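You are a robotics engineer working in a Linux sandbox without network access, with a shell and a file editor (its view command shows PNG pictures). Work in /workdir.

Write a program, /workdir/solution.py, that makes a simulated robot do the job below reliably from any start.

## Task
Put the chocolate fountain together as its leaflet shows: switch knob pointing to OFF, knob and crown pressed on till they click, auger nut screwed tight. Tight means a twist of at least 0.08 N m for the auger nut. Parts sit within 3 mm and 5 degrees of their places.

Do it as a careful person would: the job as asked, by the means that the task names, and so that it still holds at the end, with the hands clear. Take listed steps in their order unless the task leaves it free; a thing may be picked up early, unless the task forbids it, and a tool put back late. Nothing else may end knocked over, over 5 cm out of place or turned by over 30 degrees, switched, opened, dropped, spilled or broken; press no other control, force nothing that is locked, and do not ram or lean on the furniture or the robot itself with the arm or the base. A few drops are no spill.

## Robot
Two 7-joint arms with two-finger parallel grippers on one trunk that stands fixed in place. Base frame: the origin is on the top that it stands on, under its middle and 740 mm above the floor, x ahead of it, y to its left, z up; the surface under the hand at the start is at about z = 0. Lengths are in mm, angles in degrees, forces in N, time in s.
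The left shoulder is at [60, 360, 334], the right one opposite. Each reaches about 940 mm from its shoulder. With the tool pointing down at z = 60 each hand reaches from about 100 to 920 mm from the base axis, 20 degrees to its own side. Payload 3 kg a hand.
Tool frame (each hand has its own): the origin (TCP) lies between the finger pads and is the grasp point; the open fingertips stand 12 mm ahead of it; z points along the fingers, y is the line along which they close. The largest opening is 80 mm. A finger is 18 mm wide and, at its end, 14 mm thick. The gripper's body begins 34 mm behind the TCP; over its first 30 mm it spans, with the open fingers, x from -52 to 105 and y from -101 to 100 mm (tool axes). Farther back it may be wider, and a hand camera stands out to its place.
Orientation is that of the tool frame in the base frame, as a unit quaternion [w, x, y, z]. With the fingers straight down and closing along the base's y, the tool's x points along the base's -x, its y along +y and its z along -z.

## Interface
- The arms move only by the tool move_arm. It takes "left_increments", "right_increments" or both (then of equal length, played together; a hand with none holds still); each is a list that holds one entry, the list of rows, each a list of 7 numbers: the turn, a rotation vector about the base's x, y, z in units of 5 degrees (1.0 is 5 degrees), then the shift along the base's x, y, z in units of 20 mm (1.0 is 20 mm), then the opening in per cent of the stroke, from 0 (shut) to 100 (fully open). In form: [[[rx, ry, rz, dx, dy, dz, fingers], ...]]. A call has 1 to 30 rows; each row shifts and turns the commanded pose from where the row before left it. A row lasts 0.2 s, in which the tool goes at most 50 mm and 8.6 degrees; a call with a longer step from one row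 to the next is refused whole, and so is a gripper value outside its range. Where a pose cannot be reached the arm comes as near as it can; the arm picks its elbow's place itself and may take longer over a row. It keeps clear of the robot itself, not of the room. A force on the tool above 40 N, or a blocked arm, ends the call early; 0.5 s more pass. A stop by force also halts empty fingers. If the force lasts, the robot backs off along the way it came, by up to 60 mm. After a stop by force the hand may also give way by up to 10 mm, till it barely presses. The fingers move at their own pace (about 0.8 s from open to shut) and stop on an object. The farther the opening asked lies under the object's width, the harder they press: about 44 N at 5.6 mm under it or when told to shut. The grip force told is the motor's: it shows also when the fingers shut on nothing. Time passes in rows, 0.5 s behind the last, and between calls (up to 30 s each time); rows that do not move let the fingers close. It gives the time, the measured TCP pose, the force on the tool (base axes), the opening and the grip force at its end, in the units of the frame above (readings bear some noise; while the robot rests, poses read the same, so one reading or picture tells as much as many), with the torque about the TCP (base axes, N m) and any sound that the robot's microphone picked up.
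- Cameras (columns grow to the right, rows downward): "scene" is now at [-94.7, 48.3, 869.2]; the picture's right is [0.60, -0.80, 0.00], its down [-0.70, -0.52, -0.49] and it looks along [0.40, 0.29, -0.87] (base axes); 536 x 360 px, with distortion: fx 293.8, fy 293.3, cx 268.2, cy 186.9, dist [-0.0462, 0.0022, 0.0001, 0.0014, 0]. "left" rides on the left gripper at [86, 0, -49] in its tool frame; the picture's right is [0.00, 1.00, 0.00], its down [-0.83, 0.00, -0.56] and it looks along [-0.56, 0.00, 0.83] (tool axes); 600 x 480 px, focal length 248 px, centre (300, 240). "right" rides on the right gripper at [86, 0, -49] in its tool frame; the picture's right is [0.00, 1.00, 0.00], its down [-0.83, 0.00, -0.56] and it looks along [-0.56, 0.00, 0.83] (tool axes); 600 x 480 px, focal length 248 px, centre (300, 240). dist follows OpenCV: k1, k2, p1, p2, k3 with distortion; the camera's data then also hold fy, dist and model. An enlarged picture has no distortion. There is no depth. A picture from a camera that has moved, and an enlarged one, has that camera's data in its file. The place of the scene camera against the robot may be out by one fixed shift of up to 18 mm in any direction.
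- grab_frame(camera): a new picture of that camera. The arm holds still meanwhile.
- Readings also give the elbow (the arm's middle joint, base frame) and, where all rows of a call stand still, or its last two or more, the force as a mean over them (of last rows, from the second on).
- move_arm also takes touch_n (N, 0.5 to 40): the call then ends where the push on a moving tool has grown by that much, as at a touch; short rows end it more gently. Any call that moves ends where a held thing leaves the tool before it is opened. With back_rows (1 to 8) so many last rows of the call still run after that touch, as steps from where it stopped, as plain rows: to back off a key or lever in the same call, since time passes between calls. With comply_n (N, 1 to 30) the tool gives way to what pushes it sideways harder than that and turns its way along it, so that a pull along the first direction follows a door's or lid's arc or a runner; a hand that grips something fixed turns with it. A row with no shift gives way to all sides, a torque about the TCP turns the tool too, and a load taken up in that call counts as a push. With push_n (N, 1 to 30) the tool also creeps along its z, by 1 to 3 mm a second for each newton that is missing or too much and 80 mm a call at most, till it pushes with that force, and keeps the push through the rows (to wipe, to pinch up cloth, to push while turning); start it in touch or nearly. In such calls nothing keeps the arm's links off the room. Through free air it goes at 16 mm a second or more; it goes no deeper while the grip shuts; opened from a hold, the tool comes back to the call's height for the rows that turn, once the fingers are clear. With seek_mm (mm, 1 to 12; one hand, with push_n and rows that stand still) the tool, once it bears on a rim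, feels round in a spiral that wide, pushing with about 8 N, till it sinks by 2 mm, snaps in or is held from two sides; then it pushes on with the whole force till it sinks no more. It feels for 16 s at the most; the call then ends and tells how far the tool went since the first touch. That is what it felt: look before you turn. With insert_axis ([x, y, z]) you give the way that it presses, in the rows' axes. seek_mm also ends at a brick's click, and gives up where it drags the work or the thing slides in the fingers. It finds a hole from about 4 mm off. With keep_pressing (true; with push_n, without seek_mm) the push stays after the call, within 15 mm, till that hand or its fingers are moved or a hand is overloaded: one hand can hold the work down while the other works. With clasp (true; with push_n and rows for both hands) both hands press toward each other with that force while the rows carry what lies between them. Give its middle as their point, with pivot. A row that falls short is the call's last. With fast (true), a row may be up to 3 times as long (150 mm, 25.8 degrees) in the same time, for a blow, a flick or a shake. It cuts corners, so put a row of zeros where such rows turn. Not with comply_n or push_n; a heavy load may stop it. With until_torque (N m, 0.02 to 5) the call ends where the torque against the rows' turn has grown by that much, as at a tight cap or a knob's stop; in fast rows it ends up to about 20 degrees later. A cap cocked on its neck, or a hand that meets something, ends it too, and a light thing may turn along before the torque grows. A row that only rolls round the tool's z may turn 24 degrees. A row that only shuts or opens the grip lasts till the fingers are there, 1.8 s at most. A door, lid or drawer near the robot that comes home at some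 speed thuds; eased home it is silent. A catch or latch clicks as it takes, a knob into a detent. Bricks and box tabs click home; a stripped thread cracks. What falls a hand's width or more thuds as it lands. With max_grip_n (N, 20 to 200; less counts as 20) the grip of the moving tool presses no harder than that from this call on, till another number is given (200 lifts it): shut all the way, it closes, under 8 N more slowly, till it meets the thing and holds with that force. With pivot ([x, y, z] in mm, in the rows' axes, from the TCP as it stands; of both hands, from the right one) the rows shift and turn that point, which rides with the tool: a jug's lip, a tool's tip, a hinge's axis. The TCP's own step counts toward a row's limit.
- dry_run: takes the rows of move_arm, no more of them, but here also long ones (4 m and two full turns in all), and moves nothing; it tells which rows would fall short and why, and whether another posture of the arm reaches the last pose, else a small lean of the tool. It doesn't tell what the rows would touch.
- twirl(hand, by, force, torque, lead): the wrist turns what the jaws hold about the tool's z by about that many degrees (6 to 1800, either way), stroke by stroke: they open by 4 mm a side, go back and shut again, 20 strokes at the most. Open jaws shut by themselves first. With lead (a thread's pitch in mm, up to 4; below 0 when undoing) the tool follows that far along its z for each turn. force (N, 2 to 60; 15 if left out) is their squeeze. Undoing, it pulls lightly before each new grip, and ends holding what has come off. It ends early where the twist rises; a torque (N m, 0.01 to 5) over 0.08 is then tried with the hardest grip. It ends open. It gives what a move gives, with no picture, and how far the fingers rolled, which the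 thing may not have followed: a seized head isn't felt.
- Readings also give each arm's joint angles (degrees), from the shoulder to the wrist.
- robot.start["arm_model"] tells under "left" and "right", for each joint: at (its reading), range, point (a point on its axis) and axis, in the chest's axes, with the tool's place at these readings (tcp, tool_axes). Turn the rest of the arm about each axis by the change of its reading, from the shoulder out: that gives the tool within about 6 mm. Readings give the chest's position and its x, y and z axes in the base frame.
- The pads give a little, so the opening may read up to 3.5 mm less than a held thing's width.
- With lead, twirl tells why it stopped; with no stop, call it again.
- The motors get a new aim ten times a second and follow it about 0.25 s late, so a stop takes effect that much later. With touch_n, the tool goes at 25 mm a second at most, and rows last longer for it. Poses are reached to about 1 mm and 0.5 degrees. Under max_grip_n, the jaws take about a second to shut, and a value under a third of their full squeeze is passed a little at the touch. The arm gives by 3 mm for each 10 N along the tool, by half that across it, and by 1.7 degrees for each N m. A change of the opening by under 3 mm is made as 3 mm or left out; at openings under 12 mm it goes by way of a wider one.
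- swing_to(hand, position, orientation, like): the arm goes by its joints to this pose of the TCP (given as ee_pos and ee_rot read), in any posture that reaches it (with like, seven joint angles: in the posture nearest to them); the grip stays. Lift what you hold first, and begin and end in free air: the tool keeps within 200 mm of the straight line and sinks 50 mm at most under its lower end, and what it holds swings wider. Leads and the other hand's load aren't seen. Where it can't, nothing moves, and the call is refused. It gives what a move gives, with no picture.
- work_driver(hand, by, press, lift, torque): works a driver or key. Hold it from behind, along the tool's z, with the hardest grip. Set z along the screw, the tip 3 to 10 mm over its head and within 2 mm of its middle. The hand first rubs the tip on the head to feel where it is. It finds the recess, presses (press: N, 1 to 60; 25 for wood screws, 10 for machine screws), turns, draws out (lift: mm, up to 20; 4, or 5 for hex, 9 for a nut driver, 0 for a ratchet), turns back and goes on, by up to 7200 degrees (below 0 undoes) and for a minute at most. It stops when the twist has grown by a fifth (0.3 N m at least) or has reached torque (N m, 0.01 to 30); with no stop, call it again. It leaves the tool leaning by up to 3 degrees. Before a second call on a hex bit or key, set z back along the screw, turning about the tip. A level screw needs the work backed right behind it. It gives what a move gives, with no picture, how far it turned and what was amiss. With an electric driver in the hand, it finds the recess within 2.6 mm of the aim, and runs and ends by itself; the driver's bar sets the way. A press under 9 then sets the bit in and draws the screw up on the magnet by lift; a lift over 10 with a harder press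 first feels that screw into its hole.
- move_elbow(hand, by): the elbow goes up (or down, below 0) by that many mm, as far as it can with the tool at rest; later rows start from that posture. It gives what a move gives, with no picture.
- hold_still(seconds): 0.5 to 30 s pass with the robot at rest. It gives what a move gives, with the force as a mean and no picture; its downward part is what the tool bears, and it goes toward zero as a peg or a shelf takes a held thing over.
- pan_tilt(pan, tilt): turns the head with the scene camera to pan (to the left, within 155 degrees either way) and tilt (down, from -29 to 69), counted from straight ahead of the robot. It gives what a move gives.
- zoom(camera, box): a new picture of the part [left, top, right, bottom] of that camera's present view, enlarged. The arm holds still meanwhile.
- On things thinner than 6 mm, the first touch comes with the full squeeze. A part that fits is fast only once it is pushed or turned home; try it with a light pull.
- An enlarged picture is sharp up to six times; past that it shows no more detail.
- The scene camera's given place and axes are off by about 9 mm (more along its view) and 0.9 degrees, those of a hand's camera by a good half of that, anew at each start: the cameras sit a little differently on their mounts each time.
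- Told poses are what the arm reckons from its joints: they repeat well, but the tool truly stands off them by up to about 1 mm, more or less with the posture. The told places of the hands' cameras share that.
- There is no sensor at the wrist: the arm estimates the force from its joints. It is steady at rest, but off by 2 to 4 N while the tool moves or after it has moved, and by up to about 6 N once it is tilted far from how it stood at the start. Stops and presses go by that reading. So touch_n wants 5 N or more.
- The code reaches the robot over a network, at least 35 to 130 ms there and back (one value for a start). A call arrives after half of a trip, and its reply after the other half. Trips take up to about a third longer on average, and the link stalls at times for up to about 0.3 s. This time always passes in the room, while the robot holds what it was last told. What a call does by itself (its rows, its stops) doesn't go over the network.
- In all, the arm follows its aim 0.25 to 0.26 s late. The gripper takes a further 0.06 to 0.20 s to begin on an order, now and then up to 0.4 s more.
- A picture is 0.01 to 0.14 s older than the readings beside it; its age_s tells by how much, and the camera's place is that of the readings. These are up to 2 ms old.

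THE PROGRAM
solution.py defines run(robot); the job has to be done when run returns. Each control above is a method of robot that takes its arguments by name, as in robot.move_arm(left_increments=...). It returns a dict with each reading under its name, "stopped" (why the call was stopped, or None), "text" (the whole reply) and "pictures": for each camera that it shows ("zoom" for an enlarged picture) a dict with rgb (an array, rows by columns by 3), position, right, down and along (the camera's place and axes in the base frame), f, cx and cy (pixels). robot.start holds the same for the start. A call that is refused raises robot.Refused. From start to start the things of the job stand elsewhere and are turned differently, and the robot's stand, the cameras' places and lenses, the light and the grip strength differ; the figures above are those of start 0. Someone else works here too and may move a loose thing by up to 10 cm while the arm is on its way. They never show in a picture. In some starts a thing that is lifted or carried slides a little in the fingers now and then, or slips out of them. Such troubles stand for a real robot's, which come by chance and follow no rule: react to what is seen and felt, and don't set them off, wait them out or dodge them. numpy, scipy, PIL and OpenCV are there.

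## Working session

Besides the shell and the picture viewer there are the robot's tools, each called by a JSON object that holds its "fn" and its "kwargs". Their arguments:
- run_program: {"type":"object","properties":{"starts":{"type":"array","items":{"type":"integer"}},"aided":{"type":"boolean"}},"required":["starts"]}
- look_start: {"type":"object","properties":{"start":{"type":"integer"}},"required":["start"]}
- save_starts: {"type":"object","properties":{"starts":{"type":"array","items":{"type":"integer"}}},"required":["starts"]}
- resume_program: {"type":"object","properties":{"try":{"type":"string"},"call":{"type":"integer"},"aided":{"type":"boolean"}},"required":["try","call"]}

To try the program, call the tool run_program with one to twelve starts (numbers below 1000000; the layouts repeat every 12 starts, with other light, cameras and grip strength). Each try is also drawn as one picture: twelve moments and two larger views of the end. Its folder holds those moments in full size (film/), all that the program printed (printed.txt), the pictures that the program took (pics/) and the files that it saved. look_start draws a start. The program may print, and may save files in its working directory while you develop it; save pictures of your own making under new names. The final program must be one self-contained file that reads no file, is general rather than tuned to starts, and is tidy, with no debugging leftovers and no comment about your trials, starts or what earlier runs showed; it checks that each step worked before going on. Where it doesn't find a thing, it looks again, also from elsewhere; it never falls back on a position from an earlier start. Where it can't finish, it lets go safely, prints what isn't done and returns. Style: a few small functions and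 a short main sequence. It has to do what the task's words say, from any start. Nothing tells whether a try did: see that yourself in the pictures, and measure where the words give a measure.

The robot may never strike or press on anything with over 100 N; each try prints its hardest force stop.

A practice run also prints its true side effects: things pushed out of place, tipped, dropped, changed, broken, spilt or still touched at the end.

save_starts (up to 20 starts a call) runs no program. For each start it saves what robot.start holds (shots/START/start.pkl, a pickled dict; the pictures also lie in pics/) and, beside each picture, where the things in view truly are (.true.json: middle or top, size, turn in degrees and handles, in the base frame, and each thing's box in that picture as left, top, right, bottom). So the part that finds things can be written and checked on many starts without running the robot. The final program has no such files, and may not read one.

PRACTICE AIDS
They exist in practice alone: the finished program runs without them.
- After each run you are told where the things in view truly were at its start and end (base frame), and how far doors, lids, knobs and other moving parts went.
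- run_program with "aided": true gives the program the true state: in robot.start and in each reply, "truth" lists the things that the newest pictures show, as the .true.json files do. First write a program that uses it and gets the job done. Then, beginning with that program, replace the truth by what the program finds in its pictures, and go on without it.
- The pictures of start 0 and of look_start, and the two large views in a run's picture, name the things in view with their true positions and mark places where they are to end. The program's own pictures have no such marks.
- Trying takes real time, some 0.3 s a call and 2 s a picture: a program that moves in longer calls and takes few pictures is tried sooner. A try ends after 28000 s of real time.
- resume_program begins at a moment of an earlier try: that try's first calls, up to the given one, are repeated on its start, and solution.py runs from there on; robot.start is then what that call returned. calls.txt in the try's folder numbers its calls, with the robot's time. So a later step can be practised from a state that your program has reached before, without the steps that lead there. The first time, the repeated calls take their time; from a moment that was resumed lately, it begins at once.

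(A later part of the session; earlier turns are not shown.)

```bash
cd /workdir; ls; ls dev | head -100; wc -l src/*.py
```

```text
dev
pics
runs
shots
solution.py
src
start0
v
base.py
bench.py
bench2.py
bench3.py
bench4.py
build.sh
cases.pkl
ck.txt
dbg.py
dims.py
dims2.py
e1.py
e2.py
e3.py
e4.py
e5.py
e6.py
ed.py
g1.py
g2.py
geo.py
kin.py
log.sh
mock.py
mont.py
off.py
prog.py
rec.py
rec.sh
ref.pkl
refit.py
resume.txt
show.py
src_040
src_041
src_042
src_048
src_049
src_052
src_swing_backup
t1.py
t10.py
t11.py
t12.py
t13.py
t14.py
t15.py
t2.py
t20.py
t21.py
t22.py
t23.py
t24.py
t25.py
t26.py
t27.py
t28.py
t3.py
t30.py
t31.py
t32.py
t33.py
t34.py
t35.py
t36.py
t37.py
t38.py
t39.py
t4.py
t40.py
t41.py
t42.py
t43.py
t44.py
t45.py
t46.py
t47.py
t5.py
t6.py
t7.py
t8.py
t9.py
vstat.py
x1.py
x10.py
x11.py
x12.py
x13.py
x2.py
x3.py
x4.py
x5.py
x6.py
x7.py
x8.py
x9.py
   79 src/1_geometry.py
  206 src/2_parts.py
  259 src/3_arm.py
  232 src/4_vision.py
  674 src/5_job.py
 1450 total
```

```bash
cd /workdir; cat src/1_geometry.py src/2_parts.py
```

```text
"""Assemble the chocolate fountain in the order of its leaflet.

Every part is found with the hand cameras by fitting its outline to pictures, gripped from above,
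measured again in the hand, fed onto its seat with a force limit, and checked there by eye.
The left arm builds; a part that it cannot grip upright is first set down where it can.
Lengths are in mm and angles in degrees; poses are 4 x 4 matrices in the base frame.
"""
from contextlib import suppress
from dataclasses import dataclass
from functools import cached_property
from itertools import product

import cv2
import numpy as np
from numpy.linalg import inv, norm
from scipy.optimize import least_squares
from scipy.sparse.csgraph import dijkstra
from scipy.spatial.transform import Rotation


class Stuck(Exception):
    """A step did not work out."""


class OutOfReach(Stuck):
    """The arm cannot get there in any of the ways offered."""


# ---------------------------------------------------------------- poses

def shift(x=0., y=0., z=0.):
    pose = np.eye(4)
    pose[:3, 3] = x, y, z
    return pose


def turn(x=0., y=0., z=0.):
    pose = np.eye(4)
    pose[:3, :3] = Rotation.from_rotvec([x, y, z], degrees=True).as_matrix()
    return pose


def nudges(steps):
    """Poses for rows of (shift x, y, z, turn x, y, z)."""
    steps = np.asarray(steps, float)
    poses = np.zeros(steps.shape[:-1] + (4, 4)) + np.eye(4)
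    poses[..., :3, :3] = Rotation.from_rotvec(steps[..., 3:], degrees=True).as_matrix()
    poses[..., :3, 3] = steps[..., :3]
    return poses


def apply(poses, points):
    return points @ np.swapaxes(poses[..., :3, :3], -1, -2) + poses[..., None, :3, 3]


def difference(start, end):
    """The shift and the rotation vector, in base axes, that lead from one pose to another."""
    spin = Rotation.from_matrix(end[..., :3, :3] @ np.swapaxes(start[..., :3, :3], -1, -2))
    return end[..., :3, 3] - start[..., :3, 3], spin.as_rotvec(degrees=True)


def yaw_of(pose):
    return np.degrees(np.arctan2(pose[1, 0], pose[0, 0]))


def tilt_of(pose):
    return np.degrees(np.arccos(np.clip(pose[2, 2], -1, 1)))


def upright(pose, z):
    """The same place and turn, standing straight at this height."""
    return shift(*pose[:2, 3], z) @ turn(z=yaw_of(pose))


def pointing_down(heading=0., lean=0.):
    """The tool's turn with its camera facing `heading` and the fingers swung that way by `lean`."""
    return turn(z=heading) @ turn(y=-lean) @ turn(y=180)


# ---------------------------------------------------------------- the parts
# A part's frame has its origin in the middle of its underside, with z up.

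def polar(radius, angle):
    return radius * np.cos(np.radians(angle)), radius * np.sin(np.radians(angle))


def curve(points):
    """An edge along these points. An edge is a function of the eye's place: points and tangents."""
    points = np.array(points, float)
    tangents = np.diff(points, axis=0)
    return lambda eye: ((points[1:] + points[:-1]) / 2, tangents / norm(tangents, axis=1, keepdims=True))


def line(start, end, count=8):
    return curve(np.linspace(start, end, count + 1))


def circle(radius, z, at=(0, 0)):
    count = int(12 + 1.5 * radius)
    x, y = polar(radius / np.cos(np.pi / count), np.linspace(0, 360, count + 1))
    return curve(np.c_[x + at[0], y + at[1], np.full_like(x, z)])


def square(half, z):
    corners = [(half, half, z), (-half, half, z), (-half, -half, z), (half, -half, z)]
    return [line(corners[k - 1], corners[k], 5) for k in range(4)]


def skyline(radius, z):
    """The far half of a circle: the outline of a rounded top."""
    def edge(eye):
        points, tangents = circle(radius, z)(eye)
        far = points[:, :2] @ eye[:2] < 0
        return points[far], tangents[far]
    return edge


def flanks(radius, low, high, at=(0, 0)):
    """The two outlines of an upright cylinder."""
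    def edge(eye):
        away = eye[:2] - at
        half = np.arccos(min(1., radius / norm(away)))
        angles = np.degrees(np.arctan2(away[1], away[0]) + np.array([-half, half]))
        heights = np.linspace(low, high, int(3 + (high - low) / 2.5) if half > 0.9 else 0)
        points = np.array([[*np.add(at, polar(radius, a)), z] for a in angles for z in heights]).reshape(-1, 3)
        return points, np.tile([0., 0., 1.], (len(points), 1))
    return edge


def solid(low, high, outer, inner=0., at=(0, 0)):
    """An upright tube; a pair of radii (at the foot, at the top) makes it conical."""
    return [*at, low, high, *np.broadcast_to(outer, 2), *np.broadcast_to(inner, 2)]


@dataclass
class Handle:
    """A place to grip from any side: across an upright axis or, at a radius from it, across a canted wall."""
    z: float
    width: float
    radius: float = 0
    cant: float = 0
    at: tuple = (0, 0)

    def holds(self, headings, leans):
        """The tool's poses, in the part's frame, with the fingers on it."""
        return np.array([shift(*self.at) @ turn(z=heading) @ shift(0, self.radius, self.z) @ turn(x=self.cant)
                         @ pointing_down(0, lean) @ turn(z=roll) @ shift(z=-3)
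                         for heading, lean, roll in product(headings, leans, (0, 180) if self.radius else (0,))])


@dataclass(eq=False)
class Part:
    name: str
    radius: float
    height: float
    edges: list             # what is fitted to pictures
    solids: list            # what hides edges and is in the hand's way
    skin: tuple = ()        # radius and height of a ring on it, and its tint there against the table's
    rough: list = ()        # further edges that show from afar
    marks: list = ()        # edges that tell how it is turned
    period: float = 0       # it fits again after this turn; 0 if it fits at any turn
    grip_z: float = 0       # height of the TCP when it is gripped
    width: float = 0        # its width there
    lean: float = 19        # how far the hand may lean when it mounts it
    handles: list = ()      # where it can be gripped once it has fallen
    steady: float = 0       # from this tilt it still rights itself
    onto: 'Part' = None     # what it is fed onto
    seat: tuple = ()        # its place in the base's frame
    travel: float = 0       # how far above its seat it is still free
    snug: float = 0         # how much of that way it has to be pressed or screwed

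    @property
    def size(self):
        return max(self.radius, self.height / 2)

    @cached_property
    def tubes(self):
        """Its solids as straight tubes, a cone in steps: x, y, bottom, top, outer and inner radius."""
        tubes = []
        for x, y, low, high, *radii in self.solids:
            levels = np.linspace([low, *radii[::2]], [high, *radii[1::2]], 2 + int(abs(radii[0] - radii[1]) / 8))
            tubes += [[x, y, a[0], b[0], max(a[1], b[1]), min(a[2], b[2])] for a, b in zip(levels, levels[1:])]
        return np.float32(tubes).T

    @cached_property
    def rims(self):
        """Points round the foot and the top of each of its solids."""
        return np.array([(x + dx, y + dy, z) for x, y, low, high, *radii in self.solids
                         for z, radius in zip((low, high), radii) for dx, dy in zip(*polar(radius, np.arange(0, 360, 30)))])

    def distances(self, pose, points):
        """How far these points are from each of its tubes."""
        x, y, z = np.moveaxis(np.float32(apply(inv(pose), points)), -1, 0)[..., None]
        at_x, at_y, low, high, outer, inner = self.tubes
        radius = np.hypot(x - at_x, y - at_y)
        return np.hypot(radius - radius.clip(inner, outer), z - z.clip(low, high))


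def resting(part, pose):
    """This pose, raised or lowered till the part touches the table."""
    return shift(z=-apply(pose, part.rims)[:, 2].min()) @ pose


def gaps_to(scene, points):
    """How far each of these points is from the parts of a scene."""
    return np.min([part.distances(pose, points).min(-1) for part, pose in scene.items()], 0)


def tier(name, bore, skirt, height, seat_z):
    collar, inside = bore + 3.3, np.sqrt(bore ** 2 - 9 ** 2)
    slope = np.degrees(np.arctan2(height - 10, skirt - collar))
    inward, upward = polar(7, slope)
    handles = [Handle(height - 2, 2 * collar), Handle(8.5, skirt - inside, (skirt + inside) / 2),
               Handle(upward, 3, skirt - 1.5 - inward, -90 - slope)]        # collar, bore to rim, skirt
    return Part(name, skirt, height,
                [circle(bore, height), skyline(bore + 2.9, height - 0.1), skyline(bore, height - 13.35),
                 circle(skirt, 0), flanks(collar, height - 8, height - 1.5)],
                [solid(height - 13.3, height - 0.3, collar, bore),
                 solid(0, height - 10, (skirt, collar), (skirt - 3, bore + 1))],
                (0.77 * skirt, 7, -0.45, 0.39, 0.26), grip_z=height + 3.5, width=2 * collar, handles=handles, steady=65,
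                onto=TOWER, seat=(0, 0, seat_z), travel=201 - seat_z)


PINS = [polar(36, angle) for angle in (60, 180, 300)]
FLIGHT = np.array([(*polar(12.1, 30 * k), 16.7 + 1.45 * k) for k in range(61)])     # the corners of the auger's screw

BASE = Part('base', 75, 80,
            [circle(50, 52), flanks(15.9, 54, 63), circle(15.9, 52), skyline(15.85, 64)],
            [solid(0, 52, (75, 64)), solid(52, 64, 16), solid(0, 26, 44, at=(88, 0))],
            (58, 50, -0.07, 0.88, 0.42),
            marks=[line((75, side * 44, 26), (115, side * 41, 26)) for side in (-1, 1)]
            + [line((130, -25, 26), (130, 25, 26))], period=360, grip_z=67, width=32, seat=(0, 0, 0))
DRIVE = Part('drive', 3, 16, square(1.95, 16) + square(3, 14.2), [solid(0, 14, 2.9)], seat=(0, 0, 64))
SHAFT = Part('switch shaft', 3, 11, [circle(2.25, 11), flanks(3, 3, 9.5)], [solid(0, 11, (3, 2.2))], seat=(102, 0, 26))
KNOB = Part('switch knob', 14, 17,
            [skyline(13.15, 16.2), circle(13.7, 0), flanks(13.85, 1, 10)], [solid(0, 16, (13.7, 13))],
            (10, 17, -0.5, 0.08, -0.02),
            marks=[line((-2.1, side * 4.1, 17.5), (12.3, 0, 17.5), 16) for side in (-1, 1)]
            + [line((-2.1, -4, 17.5), (-2.1, 4, 17.5))], period=360,
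            grip_z=17, width=28, lean=31, handles=[Handle(9, 28)], steady=35,
            onto=SHAFT, seat=(102, 0, 26), travel=12, snug=2)
BASIN = Part('basin', 80, 44,
             [circle(16.45, 12), circle(47.1, 3), flanks(20, 4, 10)],
             [solid(0, 12, 20, 16.4), solid(0, 3, 47, 16.4), solid(2, 34, (48, 80), (46, 77.5)),
              solid(34, 44, 80, 77.5)] + [solid(3, 14, (3, 2), at=pin) for pin in PINS],
             rough=[circle(78, 44)],
             marks=[edge for pin in PINS for edge in (circle(2.05, 14, pin), flanks(3, 4, 12, pin))], period=120,
             grip_z=16.5, width=40, lean=8, handles=[Handle(13.5, 40), Handle(37, 3, 79)], steady=20,
             onto=BASE, seat=(0, 0, 52), travel=29)
STAND = Part('drying stand', 28, 24, [circle(27, 12), circle(28, 0)], [solid(0, 12, 28), solid(12, 24, 3)],
             (22, 12, 0.19, 0.29, 0.42))
AUGER = Part('auger', 12, 134,
             [flanks(5, 107, 124), circle(4.3, 125), circle(2, 134), flanks(3, 126, 132), flanks(9.5, 1, 13),
              circle(9.5, 0)],
             [solid(0, 16, 9.5), solid(18, 86, 10.5), solid(16, 124.5, 5), solid(125, 134, (3, 2))],
             marks=[curve(FLIGHT), curve(FLIGHT[:49] - [0, 0, 1.5]), line(FLIGHT[60], (5.5, 0, 104), 16)]
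             + [line(FLIGHT[k], FLIGHT[k + 1], 8) for k in range(48, 60)], period=90,
             grip_z=121, width=10, handles=[Handle(116, 10), Handle(55, 24), Handle(8, 19)], steady=3,
             onto=DRIVE, seat=(0, 0, 66), travel=15)
TOWER = Part('tower', 42.5, 130,
             [circle(13.35, 130), skyline(15.5, 129.8), flanks(16, 104, 128), flanks(19.5, 80, 100), flanks(23, 56, 76),
              flanks(26.5, 24, 52)],
             [solid(102, 130, 16, 13.5), solid(78, 102, 19.5, 13.5), solid(54, 78, 23, 13.5),
              solid(20, 54, 26.5, 13.5)] + [solid(0, 12, 6.5, 3.4, pin) for pin in PINS],
             rough=[circle(16, 130), circle(19, 102), circle(22.5, 78), circle(26, 54)],
             marks=[edge for pin in PINS for edge in (circle(3.35, 12, pin), circle(6.4, 11.7, pin))], period=120,
             grip_z=118, width=32, steady=12,
             handles=[Handle(116, 32), Handle(66, 46), Handle(40, 53)] + [Handle(6, 13, at=pin) for pin in PINS],
             onto=BASIN, seat=(0, 0, 55), travel=146)
LARGE = tier('large tier', 23.45, 60, 26, 95)
MEDIUM = tier('medium tier', 19.95, 49, 25, 122)
SMALL = tier('small tier', 16.45, 38, 24, 147)
CROWN = Part('crown', 20.5, 18,
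             [circle(17.45, 18), circle(5.9, 13.5), flanks(20.5, 13, 17), skyline(20.4, 17.8), circle(19.5, 0.3)],
             [solid(0, 17.8, (19.5, 20.3), 17.5), solid(8, 11, 18, 13.5), solid(8, 13.5, 8.7, 5.9)],
             (19, 18, -0.35, 0.25, 0.13), grip_z=17, width=41, handles=[Handle(10, 41)], steady=35,
             onto=TOWER, seat=(0, 0, 176), travel=25, snug=2)
NUT = Part('auger nut', 12, 23,
           [skyline(11.25, 22.6), flanks(11.85, 14, 21), circle(11.8, 12.5), flanks(8, 1, 8), circle(8, 0)],
           [solid(0, 12, 8), solid(12.5, 22.4, (11.8, 11))],
           (6, 23, 0.67, 0.12, 0.08), grip_z=24, width=24, lean=0, handles=[Handle(17, 24), Handle(0, 16)], steady=18,
           onto=AUGER, seat=(0, 0, 191), travel=10, snug=6)
FIXED = [BASE, DRIVE, SHAFT]
TIERS = [LARGE, MEDIUM, SMALL]
STEPS = [KNOB, BASIN, AUGER, TOWER, *TIERS, CROWN, NUT]
```

```bash
cd /workdir; cat src/3_arm.py
```

```text
# ---------------------------------------------------------------- an arm

HAND = np.array([[0, y, z, r] for y in (-80, -40, 0, 40, 80) for z, r in ((-56, 23), (-85, 29))]      # as balls
                + [[x, side * y, z, r] for side in (-1, 1) for x, y, z, r in
                   ((0, 88, -47, 14), (-34, 14, -66, 22), (92, 10, -56, 18), (0, 65, -125, 26))]
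                + [[58, 0, -78, 12], [0, 0, -130, 46], [0, 0, -180, 48], [0, 0, -235, 48]], float)
EASY = 0, 0, 0, 140, 0, 40, 0       # a plain posture, with the elbow up
PALM = 34.                  # how far the palm lies behind the TCP
PEDESTAL = (97, 102), (135, 87), (300, 64)       # height and radius of what the hand must avoid at an arm's foot
LEAFLETS = 488., 54.        # the leaflets' stands: x of their foot, and their slope
BRINK = 340.                # beyond this x the hand has little room between the fountain and the leaflets
NEIGHBOUR = 15., 140.       # the next job's things lie right of this y and are up to this high


def finger_balls(opening):
    return [[0, side * (opening / 2 + y), z, r] for side in (-1, 1) for y, z, r in ((8, 3, 10), (13, -20, 12))]


class Arm:
    """One arm: its readings, its kinematics, and its simple moves."""

    def __init__(self, robot, side):
        self.robot, self.side = robot, side
        model, chest = robot.start['arm_model'][side], np.array(robot.start['chest position'])
        self.zero, self.limits = np.array(model['at']), np.array(model['range'])
        self.points, self.axes = np.array(model['point']) + chest, np.array(model['axis'])
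        self.tool = shift(*model['tcp'] + chest)
        self.tool[:3, :3] = Rotation.from_matrix(np.transpose(model['tool_axes'])).as_matrix()
        self.clicked = False
        self.read(robot.start)
        self.aim, self.opening = self.pose, 80.
        self.mount = inv(self.pose) @ camera_pose(robot.start['pictures'][side])
        self.correction = np.eye(4)     # from the camera's told pose to its true one
        self.part, self.held = None, None       # what the hand holds, and its pose in the tool frame

    def read(self, reply):
        w, x, y, z = reply[self.side + '_ee_rot']
        self.pose = shift(*reply[self.side + '_ee_pos'])
        self.pose[:3, :3] = Rotation.from_quat([x, y, z, w]).as_matrix()
        self.joints = np.array(reply[self.side + '_joint angles'])
        self.force = np.array(reply[self.side + '_wrist_force'])
        self.gap = reply[self.side + '_finger_gap']
        self.clicked |= any(sound in (reply.get('heard') or '') for sound in ('snap', 'click'))
        return reply

    def links(self, postures):
        """For each posture: the tool's pose, and a point on each joint's axis and its direction."""
        link = np.tile(np.eye(4), (len(postures), 1, 1))
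        points, axes = [], []
        for point, axis, angles in zip(self.points, self.axes, (postures - self.zero).T):
            points.append(apply(link, point[None])[:, 0])
            axes.append(link[:, :3, :3] @ axis)
            link = link @ shift(*point) @ nudges(np.outer(angles, [0, 0, 0, *axis])) @ shift(*-point)
        return link @ self.tool, np.stack(points, 1), np.stack(axes, 1)

    def guess(self, poses):
        """The plain posture with the first joint turned toward each pose and the last one rolled to it."""
        postures = np.tile(np.array(EASY, float), (len(poses), 1))
        now, wanted = ((pose[:, :2, 3] - self.points[0, :2]) @ [1, 1j] for pose in (self.links(postures)[0], poses))
        postures[:, 0] += np.angle(wanted / now, deg=True) * self.axes[0, 2]
        roll = yaw_of((inv(self.links(postures)[0]) @ poses).transpose(1, 2, 0))
        postures[:, 6] += roll * np.sign(self.axes[6] @ self.tool[:3, 2])
        middle = self.limits.mean(1)
        return (postures - middle + 180) % 360 + middle - 180

    def solve(self, poses, postures, rounds=35):
        """Inverse kinematics from these starting postures; also tells which of them arrived."""
        low, high = self.limits[:, 0] + 3, self.limits[:, 1] - 3
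        for _ in range(rounds):
            tools, points, axes = self.links(postures)
            offset, spin = difference(tools, poses)
            error = np.c_[offset / 200, np.radians(spin)]
            slopes = np.concatenate([np.cross(axes, tools[:, None, :3, 3] - points) / 200, axes], 2)
            for _ in range(2):
                stiffness = slopes.transpose(0, 2, 1) @ slopes + 1e-3 * np.eye(6)
                step = np.degrees(slopes @ np.linalg.solve(stiffness, error[..., None]))[..., 0]
                slopes[np.where(step < 0, postures <= low, postures >= high)] = 0
            step *= 25 / np.maximum(25, np.abs(step).max(1, keepdims=True))
            postures = np.clip(postures + step, low, high)
        return postures, norm(error, axis=1) < 2e-3

    def balls(self, postures, ignore=()):
        """The arm as balls (x, y, z, radius): its fixed end, and its wrist, hand, fingers and load."""
        tools, points, axes = self.links(postures)
        shoulder, elbow, wrist = points[:, 0], points[:, 3], points[:, 5]
        forearm = axes[:, 4] * np.sign(np.sum(axes[:, 4] * (elbow - wrist), 1, keepdims=True))
        upper = [(shoulder, 60), (shoulder - [0, 0, 70], 60)]
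        upper += [(shoulder + side * 72 * axes[:, 1], 60) for side in (-1, 1)]
        upper += [(shoulder + share * (elbow - shoulder), 66) for share in (0.35, 0.7)]
        upper += [(elbow + side * 50 * axes[:, 3], 60) for side in (-1, 1)]
        lower = [(wrist + along * forearm, 58) for along in (0, 90, 180, 270)]
        lower += [(wrist + side * 60 * axes[:, 5], 48) for side in (-1, 1)]
        carried = finger_balls(self.opening)
        if self.part and self.part not in ignore:
            size = min(self.part.radius, self.part.height / 2)
            rim = [(*polar(self.part.radius - size, a), z) for a in range(0, 360, 45)
                   for z in np.linspace(size, self.part.height - size, 3)]
            carried += [[*point, size] for point in apply(self.held, np.unique(np.round(rim), axis=0))]
        hand = np.r_[HAND, carried]

        def stack(balls):
            return np.stack([np.c_[centre, np.full(len(centre), radius)] for centre, radius in balls], 1)
        on_tool = np.dstack([apply(tools, hand[:, :3]), np.tile(hand[:, 3], (len(tools), 1))])
        return stack(upper), np.concatenate([stack(lower), on_tool], 1)

    def rows(self, path, speed=0):
        """The rows that lead through these poses; without a speed, one long row for each."""
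        rows = []
        for start, end, speed in zip([self.aim, *path], path, np.broadcast_to(speed, len(path))):
            offset, spin = difference(start, end)
            count = int(np.ceil(max(1, 5 * norm(offset) / speed, norm(spin) / min(8.4, speed / 8)))) if speed else 1
            rows += [[*(spin / count / 5).tolist(), *(offset / count / 20).tolist(), self.opening / 0.8]] * count
        return rows

    def move(self, *path, speed=120., **options):
        """Go straight from pose to pose; returns the last reply."""
        rows = self.rows(path, speed)
        for first in range(0, len(rows), 30):
            reply = self.read(self.robot.move_arm(**{self.side + '_increments': [rows[first:first + 30]]}, **options))
            if reply['stopped']:
                self.aim = self.pose
                if self.part and 'left the tool' in reply['stopped']:
                    part, self.part = self.part, None
                    raise Stuck(f'the {part.name} slipped out of the fingers')
                return reply
        lag = np.concatenate(difference(np.eye(4), inv(path[-1]) @ self.pose))
        self.aim = path[-1] @ nudges(lag * 0.4 * (norm(self.force) < 6))      # in free air, learn from the readings
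        return reply

    def can_move(self, *path):
        try:
            return 'short' not in self.robot.dry_run(**{self.side + '_increments': [self.rows(path)]})['text']
        except self.robot.Refused:
            return False

    def fingers(self, opening, **options):
        self.opening = float(opening)
        return self.move(self.aim, **options)


# ---------------------------------------------------------------- planning

def ball_gaps(these, those):
    """For each posture, the least distance between two sets of balls."""
    distances = norm(these[:, :, None, :3] - those[:, None, :, :3], axis=3)
    return (distances - these[:, :, None, 3] - those[:, None, :, 3]).min((1, 2))


def off_leaflets(points):
    """How far these points lie in front of the leaflets."""
    foot, slope = LEAFLETS[0], np.radians(LEAFLETS[1])
    return np.maximum((foot - points[..., 0]) * np.sin(slope) + points[..., 2] * np.cos(slope), points[..., 2] - 280)


def clearance(cell, arm, postures, ignore=()):
    """For each posture, how far the arm and its load stay from each other thing, and how high above the table."""
    upper, lower = arm.balls(postures, ignore)
    x, y, z, radius = np.moveaxis(lower, 2, 0)
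    gaps = [off_leaflets(lower), np.maximum(y - NEIGHBOUR[0], z - NEIGHBOUR[1]),
            np.where(np.arange(z.shape[1]) < len(HAND) + 6, z - 4, np.inf)]        # fingers and load may touch the table
    posts = [(0, 0, 900, 60)] + [(*each.points[0, :2], *step) for each in (cell.left, cell.right) for step in PEDESTAL]
    gaps += [np.hypot(np.maximum(np.hypot(x - px, y - py) - size, 0), np.maximum(z - top, 0))
             for px, py, top, size in posts]
    gaps += [part.distances(pose, lower[..., :3]).min(2) for part, pose in cell.where.items() if part not in ignore]
    other = cell.left if arm is cell.right else cell.right
    own = [ball_gaps(lower[:, 4:], upper[:, :4]),
           ball_gaps(np.concatenate([upper, lower], 1), np.concatenate(other.balls(other.joints[None], ignore), 1))]
    return np.r_[(np.array(gaps) - radius).min(2), own].T, (z - radius).min(1)


def plan(cell, arm, options, ignore=(), bias=0.):
    """Rank options, each a chain of tool poses that the arm is to pass.

    Returns (cost, index of the option, posture at its first pose) for those that are possible, best first.
    """
    if not len(options):
        return []
    options = np.array(options)
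    which, cost = np.arange(len(options)), np.zeros(len(options)) + bias
    postures = arm.guess(options[:, -1])
    for step in reversed(range(options.shape[1])):
        postures, arrived = arm.solve(options[which, step], postures, 25)
        gap = np.concatenate([clearance(cell, arm, some, ignore)[0].min(1)
                              for some in np.array_split(postures, len(postures) // 150 + 1)])
        slack = np.minimum(postures - arm.limits[:, 0], arm.limits[:, 1] - postures).min(1)
        cost += [3, 15, 6] @ np.maximum(0, [30 - gap, 10 - gap, 10 - slack]) / options.shape[1]
        good = arrived & (gap > 2) & np.isfinite(cost) & (np.abs(postures[:, [2, 4]]) < [30, 70]).all(1)
        postures, cost, which = postures[good], cost[good], which[good]
        if not good.any():
            return []
    cost += 0.15 * np.abs(postures - arm.joints).max(1) + np.abs(postures[:, [2, 4]]) @ [0.5, 0.2]
    return [(cost[i], which[i], postures[i]) for i in np.argsort(cost)]


def least_costs(cell, arm, groups, ignore=(), bias=0.):
    """For each of these equally large groups of chains, the cost of its best chain."""
    costs = np.full(len(groups), np.inf)
    for cost, index, _ in plan(cell, arm, [chain for group in groups for chain in group], ignore, bias)[::-1]:
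        costs[index // len(groups[0])] = cost
    return costs


def route(cell, arm, goal):
    """Postures that lead to `goal` well clear of things, an empty hand high and a load low: a lazy roadmap search."""
    def risks(postures):
        gaps, lowest = clearance(cell, arm, postures)
        tools = arm.links(postures)[0]
        possible = (gaps > least).all(1) & (lowest > 5) & (tools[:, 2, 2] < flattest)
        if arm.part:
            exposure = np.abs(lowest - 35) / 150 + np.maximum(0, tools[:, 0, 3] - BRINK) / 50
        else:
            exposure = 0.4 * np.maximum(0, 1 - lowest / 150)
        return np.where(possible, 0.1 + 3 * np.maximum(0, 1 - gaps.min(1) / 45) ** 2 + exposure, np.inf)

    ends = np.array([arm.joints, goal])
    least = np.minimum(8, clearance(cell, arm, ends)[0].min(0) - 1.5)
    flattest = max(-0.45, *arm.links(ends)[0][:, 2, 2] + 0.15)
    between = ends[0] + cell.rng.uniform(0, 1, (130, 1)).round(1) * (ends[1] - ends[0])
    tools = arm.links(between)[0]
    tools[:, :3, 3] += cell.rng.uniform([-90, -90, 0], [120, 90, 250], (130, 3)) * cell.rng.uniform(0.2, 1.2, (130, 1))
    tools[:45, 2, 3] = arm.links(ends)[0][:, 2, 3].min()
    between = arm.solve(tools, between, 6)[0]
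    between[:, 3] = np.minimum(between[:, 3], max(165, *ends[:, 3]))
    nodes = np.r_[ends, between]
    places, risk = arm.links(nodes)[0][:, :3, 3], risks(nodes)
    turning = np.abs(nodes[:, None] - nodes).max(2) + 20
    spans = norm(places[:, None] - places, axis=2) + 1
    costs = turning + spans * ((risk[:, None] + risk) / 2 + spans / 250)       # guesses, till a leg has been checked
    costs[0, 1], known = turning[0, 1], set()
    while len(known) < 600:
        lengths, before = dijkstra(costs, indices=0, return_predecessors=True)
        if np.isinf(lengths[1]):
            break
        path = [1]
        while path[0]:
            path.insert(0, before[path[0]])
        legs = list(zip(path, path[1:]))
        if known.issuperset(legs):
            step = max(6.5, sum(turning[leg] for leg in legs) / 22)
            return np.concatenate([np.linspace(nodes[a], nodes[b], int((turning[a, b] - 20) / step) + 2)[1:]
                                   for a, b in legs])
        for a, b in set(legs) - known:
            postures = np.linspace(nodes[a], nodes[b], 20)
            length = norm(np.diff(arm.links(postures)[0][:, :3, 3], axis=0), axis=1).sum() + 1
            costs[a, b] = turning[a, b] + length * risks(postures).mean()
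        known.update(legs)
    return None


def reach(cell, arm, options, ignore=(), bias=0.):
    """Go by a clear way to the first pose of the best of these chains (see plan); returns which chain it is."""
    for _, index, posture in (plan(cell, arm, options, ignore, bias) * 3)[:8]:
        way, chain = route(cell, arm, posture), options[index]
        if way is not None and arm.can_move(*(path := arm.links(way)[0][:-1]), *chain):
            speeds = np.clip(10 * clearance(cell, arm, np.r_[way, way[-1:]])[0].min(1), 100, 240)
            if arm.move(*path, chain[0], chain[0], speed=speeds)['stopped']:
                raise Stuck(f'the {arm.side} arm was stopped on its way')
            return index
    raise OutOfReach(f'the {arm.side} arm cannot reach the place')
```

```bash
cd /workdir; cat src/4_vision.py
```

```text
# ---------------------------------------------------------------- seeing

def camera_pose(picture):
    pose = shift(*picture['position'])
    pose[:3, :3] = Rotation.from_matrix(np.c_[picture['right'], picture['down'], picture['along']]).as_matrix()
    return pose


def sample(image, pixels, how=cv2.INTER_LINEAR):
    pixels = pixels.astype(np.float32)
    return np.concatenate([cv2.remap(image, block[..., 0], block[..., 1], how)
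                           for block in np.array_split(pixels, len(pixels) // 30000 + 1)])


class View:
    """A picture of a hand camera, with the hand's pose and the picture's edges and tints."""

    def __init__(self, arm, picture):
        self.told = camera_pose(picture)
        self.camera, self.tool, self.gap = self.told @ arm.correction, self.told @ inv(arm.mount), arm.gap
        self.focal, self.centre = picture['f'], np.array([picture['cx'], picture['cy']]) - 0.5
        self.image = cv2.GaussianBlur(np.sqrt(picture['rgb'].astype(np.float32) * 255), (0, 0), 0.8)
        dx, dy = (cv2.Sobel(self.image, -1, *order) / 8 for order in ((1, 0), (0, 1)))
        self.noise = np.sqrt(np.median((dx * dx + dy * dy).sum(2)))
        thin = cv2.Canny(np.int16(28 * dx), np.int16(28 * dy), 13 + 32 * self.noise, 16 + 48 * self.noise, L2gradient=True)
        across = np.arctan2(2 * (dx * dy).sum(2), (dx * dx - dy * dy).sum(2))
        self.distances = np.array([cv2.distanceTransform(np.uint8(thin * np.cos(across - angle) < 190), cv2.DIST_L2, 3)
                                   for angle in np.arange(12) * np.pi / 6])       # to the next edge of each direction
        tints = np.log(self.image + 1) @ np.float32([[2 / 3, 2, 1], [2 / 3, -2, 1], [2 / 3, 0, -2]])
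        self.tints = tints - np.median(tints[:len(tints) // 2], (0, 1))            # lighter, redder, yellower

    def project(self, points):
        local = apply(inv(self.camera), points)
        return self.centre + self.focal * local[..., :2] / np.maximum(local[..., 2:], 1)

    def normals(self, points, tangents):
        along = self.project(points + 0.1 * tangents) - self.project(points)
        return along[..., ::-1] * [1, -1] / (norm(along, axis=-1, keepdims=True) + 1e-9)

    def inside(self, pixels):
        return np.all((pixels > 4) & (pixels < np.array(self.image.shape[1::-1]) - 5), -1)

    def behind_hand(self, rays):
        x, y, z = np.moveaxis(apply(inv(self.tool), rays), -1, 0)
        x, y = np.abs(x), np.abs(y) - self.gap / 2
        return ((x < 11) & (y > -1) & (y < 16) & (z < 13.5) | (x < 13) & (y > 3) & (y < 29) & (z < -5)
                | (x < 25) & (z < -32)).any(-1)

    def outline(self, part, pose, edges, scene):
        """The points and tangents of these edges that the camera can see, in the part's frame."""
        eye = self.camera[:3, 3]
        points, tangents = map(np.concatenate, zip(*(edge((inv(pose) @ self.camera)[:3, 3]) for edge in edges)))
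        placed = apply(pose, points)
        rays = placed[:, None] + np.geomspace(0.003, 0.9, 150)[:, None] * (eye - placed)[:, None]
        hidden = self.behind_hand(rays) | ~self.inside(self.project(placed))
        for other, other_pose in {**scene, part: pose}.items():
            x, y, z = np.moveaxis(apply(inv(other_pose), rays), 2, 0)
            grow = -0.3 if other is part else 0.3
            for at_x, at_y, low, high, out0, out1, in0, in1 in other.solids:
                radius, share = np.hypot(x - at_x, y - at_y), (z - low) / (high - low)
                hidden |= ((z > low + 0.2) & (z < high - 0.2) & (radius < out0 + share * (out1 - out0) + grow)
                           & (radius > (in0 + share * (in1 - in0) - grow if in0 else -1))).any(1)
        return points[~hidden], tangents[~hidden]

    def near(self, poses, points, tangents, tolerance):
        """For each pose and each point of an outline, whether an edge runs along it within about so many pixels."""
        poses = np.float32(inv(self.camera) @ poses)[:, :3]
        x, y, z = np.moveaxis(poses @ np.float32(np.c_[points, np.ones(len(points))].T), 1, 0)
        u, v, w = np.moveaxis(poses[..., :3] @ np.float32(tangents.T), 1, 0)
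        direction = np.rint(np.arctan2(v * z - y * w, u * z - x * w) * np.float32(12 / np.pi) + 6).astype(int) % 12
        column, row = (np.rint(middle + self.focal * side / np.maximum(z, 1)).astype(int).clip(0, size - 1)
                       for side, middle, size in zip((x, y), self.centre.tolist(), self.image.shape[1::-1]))
        return 1 / (1 + (self.distances[direction, row, column] / tolerance) ** 2)

    def off_tint(self, spots, radius, z, *tint):
        """For each spot, how far the colours on a ring around it are from this tint."""
        pixels = self.project(spots[:, None] + np.c_[*polar(radius, np.arange(0, 360, 30)), np.full(12, z)])
        return np.where(self.inside(pixels), norm((sample(self.tints, pixels) - tint) * [0.35, 1.2, 1.2], axis=2), 1)

    def gauge(self, pose, points, tangents, reach):
        """Find the strongest edge across each point of an outline; returns how far off them it lies, by its pose."""
        placed = apply(pose, points)
        pixels, normals = self.project(placed), self.normals(placed, tangents @ pose[:3, :3].T)
        unit = max(1, 0.2 * self.focal / norm(placed - self.camera[:3, 3], axis=1).mean())      # a pixel, or 0.2 mm
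        steps = np.arange(-reach * unit - 1, reach * unit + 1.1, 0.5)
        profile = sample(self.image, pixels[:, None] + steps[:, None] * normals[:, None], cv2.INTER_CUBIC)
        slope = norm(profile[:, 2:] - profile[:, :-2], axis=2)
        peaks = np.where((slope[:, 1:-1] >= slope[:, :-2]) & (slope[:, 1:-1] >= slope[:, 2:]), slope[:, 1:-1], 0)
        best, each = (peaks * (1 - 0.5 * np.abs(steps[2:-2]) / reach / unit)).argmax(1), np.arange(len(points))
        before, peak, after = (slope[each, best + k] for k in range(3))
        offset = steps[2:-2][best] + np.clip(0.25 * (before - after) / (before - 2 * peak + after - 1e-6), -0.5, 0.5)
        seen = peaks[each, best] > 0.8 + 2 * self.noise
        return lambda pose: np.where(
            seen, (np.sum((self.project(apply(pose, points)) - pixels) * normals, 1) - offset) / unit, 9)


def look(arm, part=None, pose=None, margin=0.):
    """Take a picture: the whole view, or enlarged to the part's edges with a margin in mm."""
    if part is None:
        return View(arm, arm.robot.grab_frame(camera=arm.side)['pictures'][arm.side])
    lens = arm.robot.start['pictures'][arm.side]
    size = np.array(lens['rgb'].shape[1::-1]) / 2
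    relative = inv(arm.pose @ arm.mount @ arm.correction) @ pose
    local = apply(relative, np.concatenate([edge(inv(relative)[:3, 3])[0] for edge in [*part.edges, *part.marks]]))
    local[:, 2] = np.maximum(local[:, 2], 10)
    low, high = ((size + lens['f'] * (local[:, :2] + side * margin) / local[:, 2:]).clip(0, 2 * size)
                 for side in (-1, 1))
    low, high = low.min(0), high.max(0)
    half = size * np.clip(((high - low) / size).max() / 2, 1 / 6, 1)
    middle = np.clip((low + high) / 2, half, 2 * size - half)
    box = np.r_[middle - half, middle + half].round().astype(int).tolist()
    return View(arm, arm.robot.zoom(camera=arm.side, box=box)['pictures']['zoom'])


def outlines(views, part, pose, edges, scene):
    """The views that show some of these edges, each with the points and tangents that it shows."""
    shown = [(view, *view.outline(part, pose, edges, scene)) for view in views]
    return [each for each in shown if len(each[1]) >= 8]


def search(views, part, pose, edges, ranges, scene, pivot=np.eye(4)):
    """Coarse-to-fine search within these ranges (shifts and turns at the pivot): the best pose and its score."""
    def moved(steps):
        return pose @ pivot @ nudges(steps * ranges) @ inv(pivot)

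    def slopes_in(view, points, tangents):
        placed = apply(pose, points)
        motion = view.project(apply(moved(np.eye(6) / 100), points)) - view.project(placed)
        return np.sum(100 * motion * view.normals(placed, tangents @ pose[:3, :3].T), 2)

    shown = [(view, *(values[::len(values) * len(views) // 200 + 1] for values in outline))
             for view, *outline in outlines(views, part, pose, edges, scene)]
    if not shown:
        return pose, -1.
    slopes, rng = np.hstack([slopes_in(*each) for each in shown]), np.random.default_rng(0)
    stiffness, count = slopes @ slopes.T / slopes.shape[1], 20 * 2 ** np.count_nonzero(ranges)
    steps = rng.uniform(-1, 1, (4 * count, 1, 6)) * rng.uniform(0, 1, (4 * count, 1, 1)) ** 0.4
    tolerances = np.geomspace(1.5 + np.trace(stiffness) ** 0.5 / 12, 1.5, 7)
    for survivors, tolerance in zip((160, 80, 40, 20, 10, 5, 1), tolerances):
        poses = moved(steps.reshape(-1, 6))
        scores = np.hstack([view.near(poses, *outline, tolerance) for view, *outline in shown]).mean(1)
        scores = scores.reshape(steps.shape[:2]) - 0.02 * ((steps * np.sign(ranges)) ** 2).sum(2)
        best = np.argsort(-scores.max(1))[:survivors]
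        parents = steps[best, scores[best].argmax(1)]
        spread = inv(stiffness / (0.6 * tolerance) ** 2 + 12 * np.eye(6))
        steps = rng.multivariate_normal(np.zeros(6), spread, (len(best), 2 * count // len(best) + 1))
        steps[:, 0] = 0
        steps = np.clip(parents[:, None] + steps, -1.3, 1.3)
    return moved(parents[0]), scores.max()


def adjust(views, part, pose, edges, leeway, scene, pivot=np.eye(4)):
    """Least-squares fit of a pose to the pictures' edges; also tells what share of the outline lies on them.

    The leeway tells how far each shift and turn at the pivot may plausibly go.
    """
    def moved(values):
        return pose @ pivot @ nudges(values * leeway) @ inv(pivot)

    def misfits(values):
        return np.concatenate([gauge(moved(values)) for gauge in gauges])

    values = np.zeros(6)
    for reach in (4, 2.5):
        now = moved(values)
        gauges = [view.gauge(now, *outline, reach) for view, *outline in outlines(views, part, now, edges, scene)]
        if not gauges:
            return pose, 0.
        values = least_squares(lambda v: np.r_[misfits(v), v], values, loss='cauchy', f_scale=reach / 3).x
    return moved(values), np.mean(1 / (1 + (misfits(values) / 1.5) ** 4))


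def fit(views, part, pose, ranges, leeway, scene, pivot=np.eye(4)):
    """Where the part is in these views, within these ranges of `pose`; the last range is for its own turn."""
    slight = 0 < ranges[5] < 10
    edges = [*part.edges, *part.marks] if slight else part.edges
    pose = search(views, part, pose, [*edges, *part.rough], [*ranges[:5], ranges[5] * slight], scene, pivot)[0]
    pose, share = adjust(views, part, pose, edges, [*leeway[:5], 0], scene, pivot)
    if part.marks and ranges[5]:
        span = min(ranges[5], 30)
        pose = max((search(views, part, pose @ turn(z=angle), part.marks, [0, 0, 0, 0, 0, span], scene)
                    for angle in range(span - ranges[5], ranges[5], 2 * span)), key=lambda found: found[1])[0]
        pose, share = adjust(views, part, pose, [*part.edges, *part.marks], [*leeway[:5], 3], scene, pivot)
    return pose, share


def doubt(part, pose, scene):
    """How unlikely a pose is, as the part would float there or be sunk in the table or in other things."""
    middle = shift(z=part.height / 2)
    core = apply(pose @ middle, 0.9 * apply(inv(middle), part.rims))
    gaps, height = gaps_to(scene, core), min(apply(pose, part.rims)[:, 2].min(), off_leaflets(core).min() + 8)
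    sunk, afloat, buried = -height - 3, min(height, gaps.min(), 20) - 10, np.mean(gaps == 0) - 0.15
    return np.maximum(0, [sunk / 50, afloat / 50, buried]).sum() + tilt_of(pose) / 3000


def any_way_up(views, part, point, scene):
    """The pose of a part that lies about this point, however it is turned, and how well it fits there."""
    def refine(pose, ranges):
        pose = fit(views, part, pose, ranges, [2] * 5, scene, middle)[0]
        edges = [*part.edges, *part.rough, *(part.marks if ranges[5] else ())]
        counts = [len(view.outline(part, pose, edges, scene)[0]) for view in views]
        shares = [adjust([view], part, pose, edges, [1] * 6, scene, middle)[1] for view in views]
        return np.dot(counts, shares) / max(sum(counts), 40) - doubt(part, pose, scene), pose

    middle, reach = shift(z=part.height / 2), 8 + 0.6 * part.size
    found = []
    for tilt, count in (0, 1), (40, 6), (90, 10), (140, 6), (180, 1):
        for heading in np.arange(count) * 360 / count:
            pose = shift(*point) @ turn(z=heading) @ turn(y=tilt) @ inv(middle)
            pose = search(views, part, pose, [*part.edges, *part.rough], [reach] * 3 + [25, 25, 0], {}, middle)[0]
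            found.append(refine(pose, [reach / 4] * 3 + [8, 8, 0]))
    found = [refine(pose, [2, 2, 2, 2, 2, 180]) for _, pose in sorted(found, key=lambda each: each[0])[-4:]]
    return max(found, key=lambda each: each[0])[::-1]


def scan(views, part, spots):
    """How much each spot looks like the part standing there, in each view."""
    scores = np.zeros((len(views), len(spots)))
    for view, score in zip(views, scores):
        eye = view.camera[:3, 3]
        penalty = np.median(view.off_tint(spots, *part.skin), 1) if part.skin else np.zeros(len(spots))
        likely = penalty < 0.3
        if likely.any():
            away = (eye - spots[likely])[:, :2]
            poses = nudges(np.c_[spots[likely], 0 * away, np.degrees(np.arctan2(away[:, 1], away[:, 0]))])
            typical = shift(eye[0] + 60, eye[1] + 60, spots[0, 2]) @ turn(z=225)
            points, tangents = view.outline(part, typical, [*part.edges, *part.rough], {})
            some = np.linspace(0, len(points) - 1, 70).round().astype(int)
            score[likely] = view.near(poses, points[some], tangents[some], 2.2).mean(1) - penalty[likely]
    return scores
```

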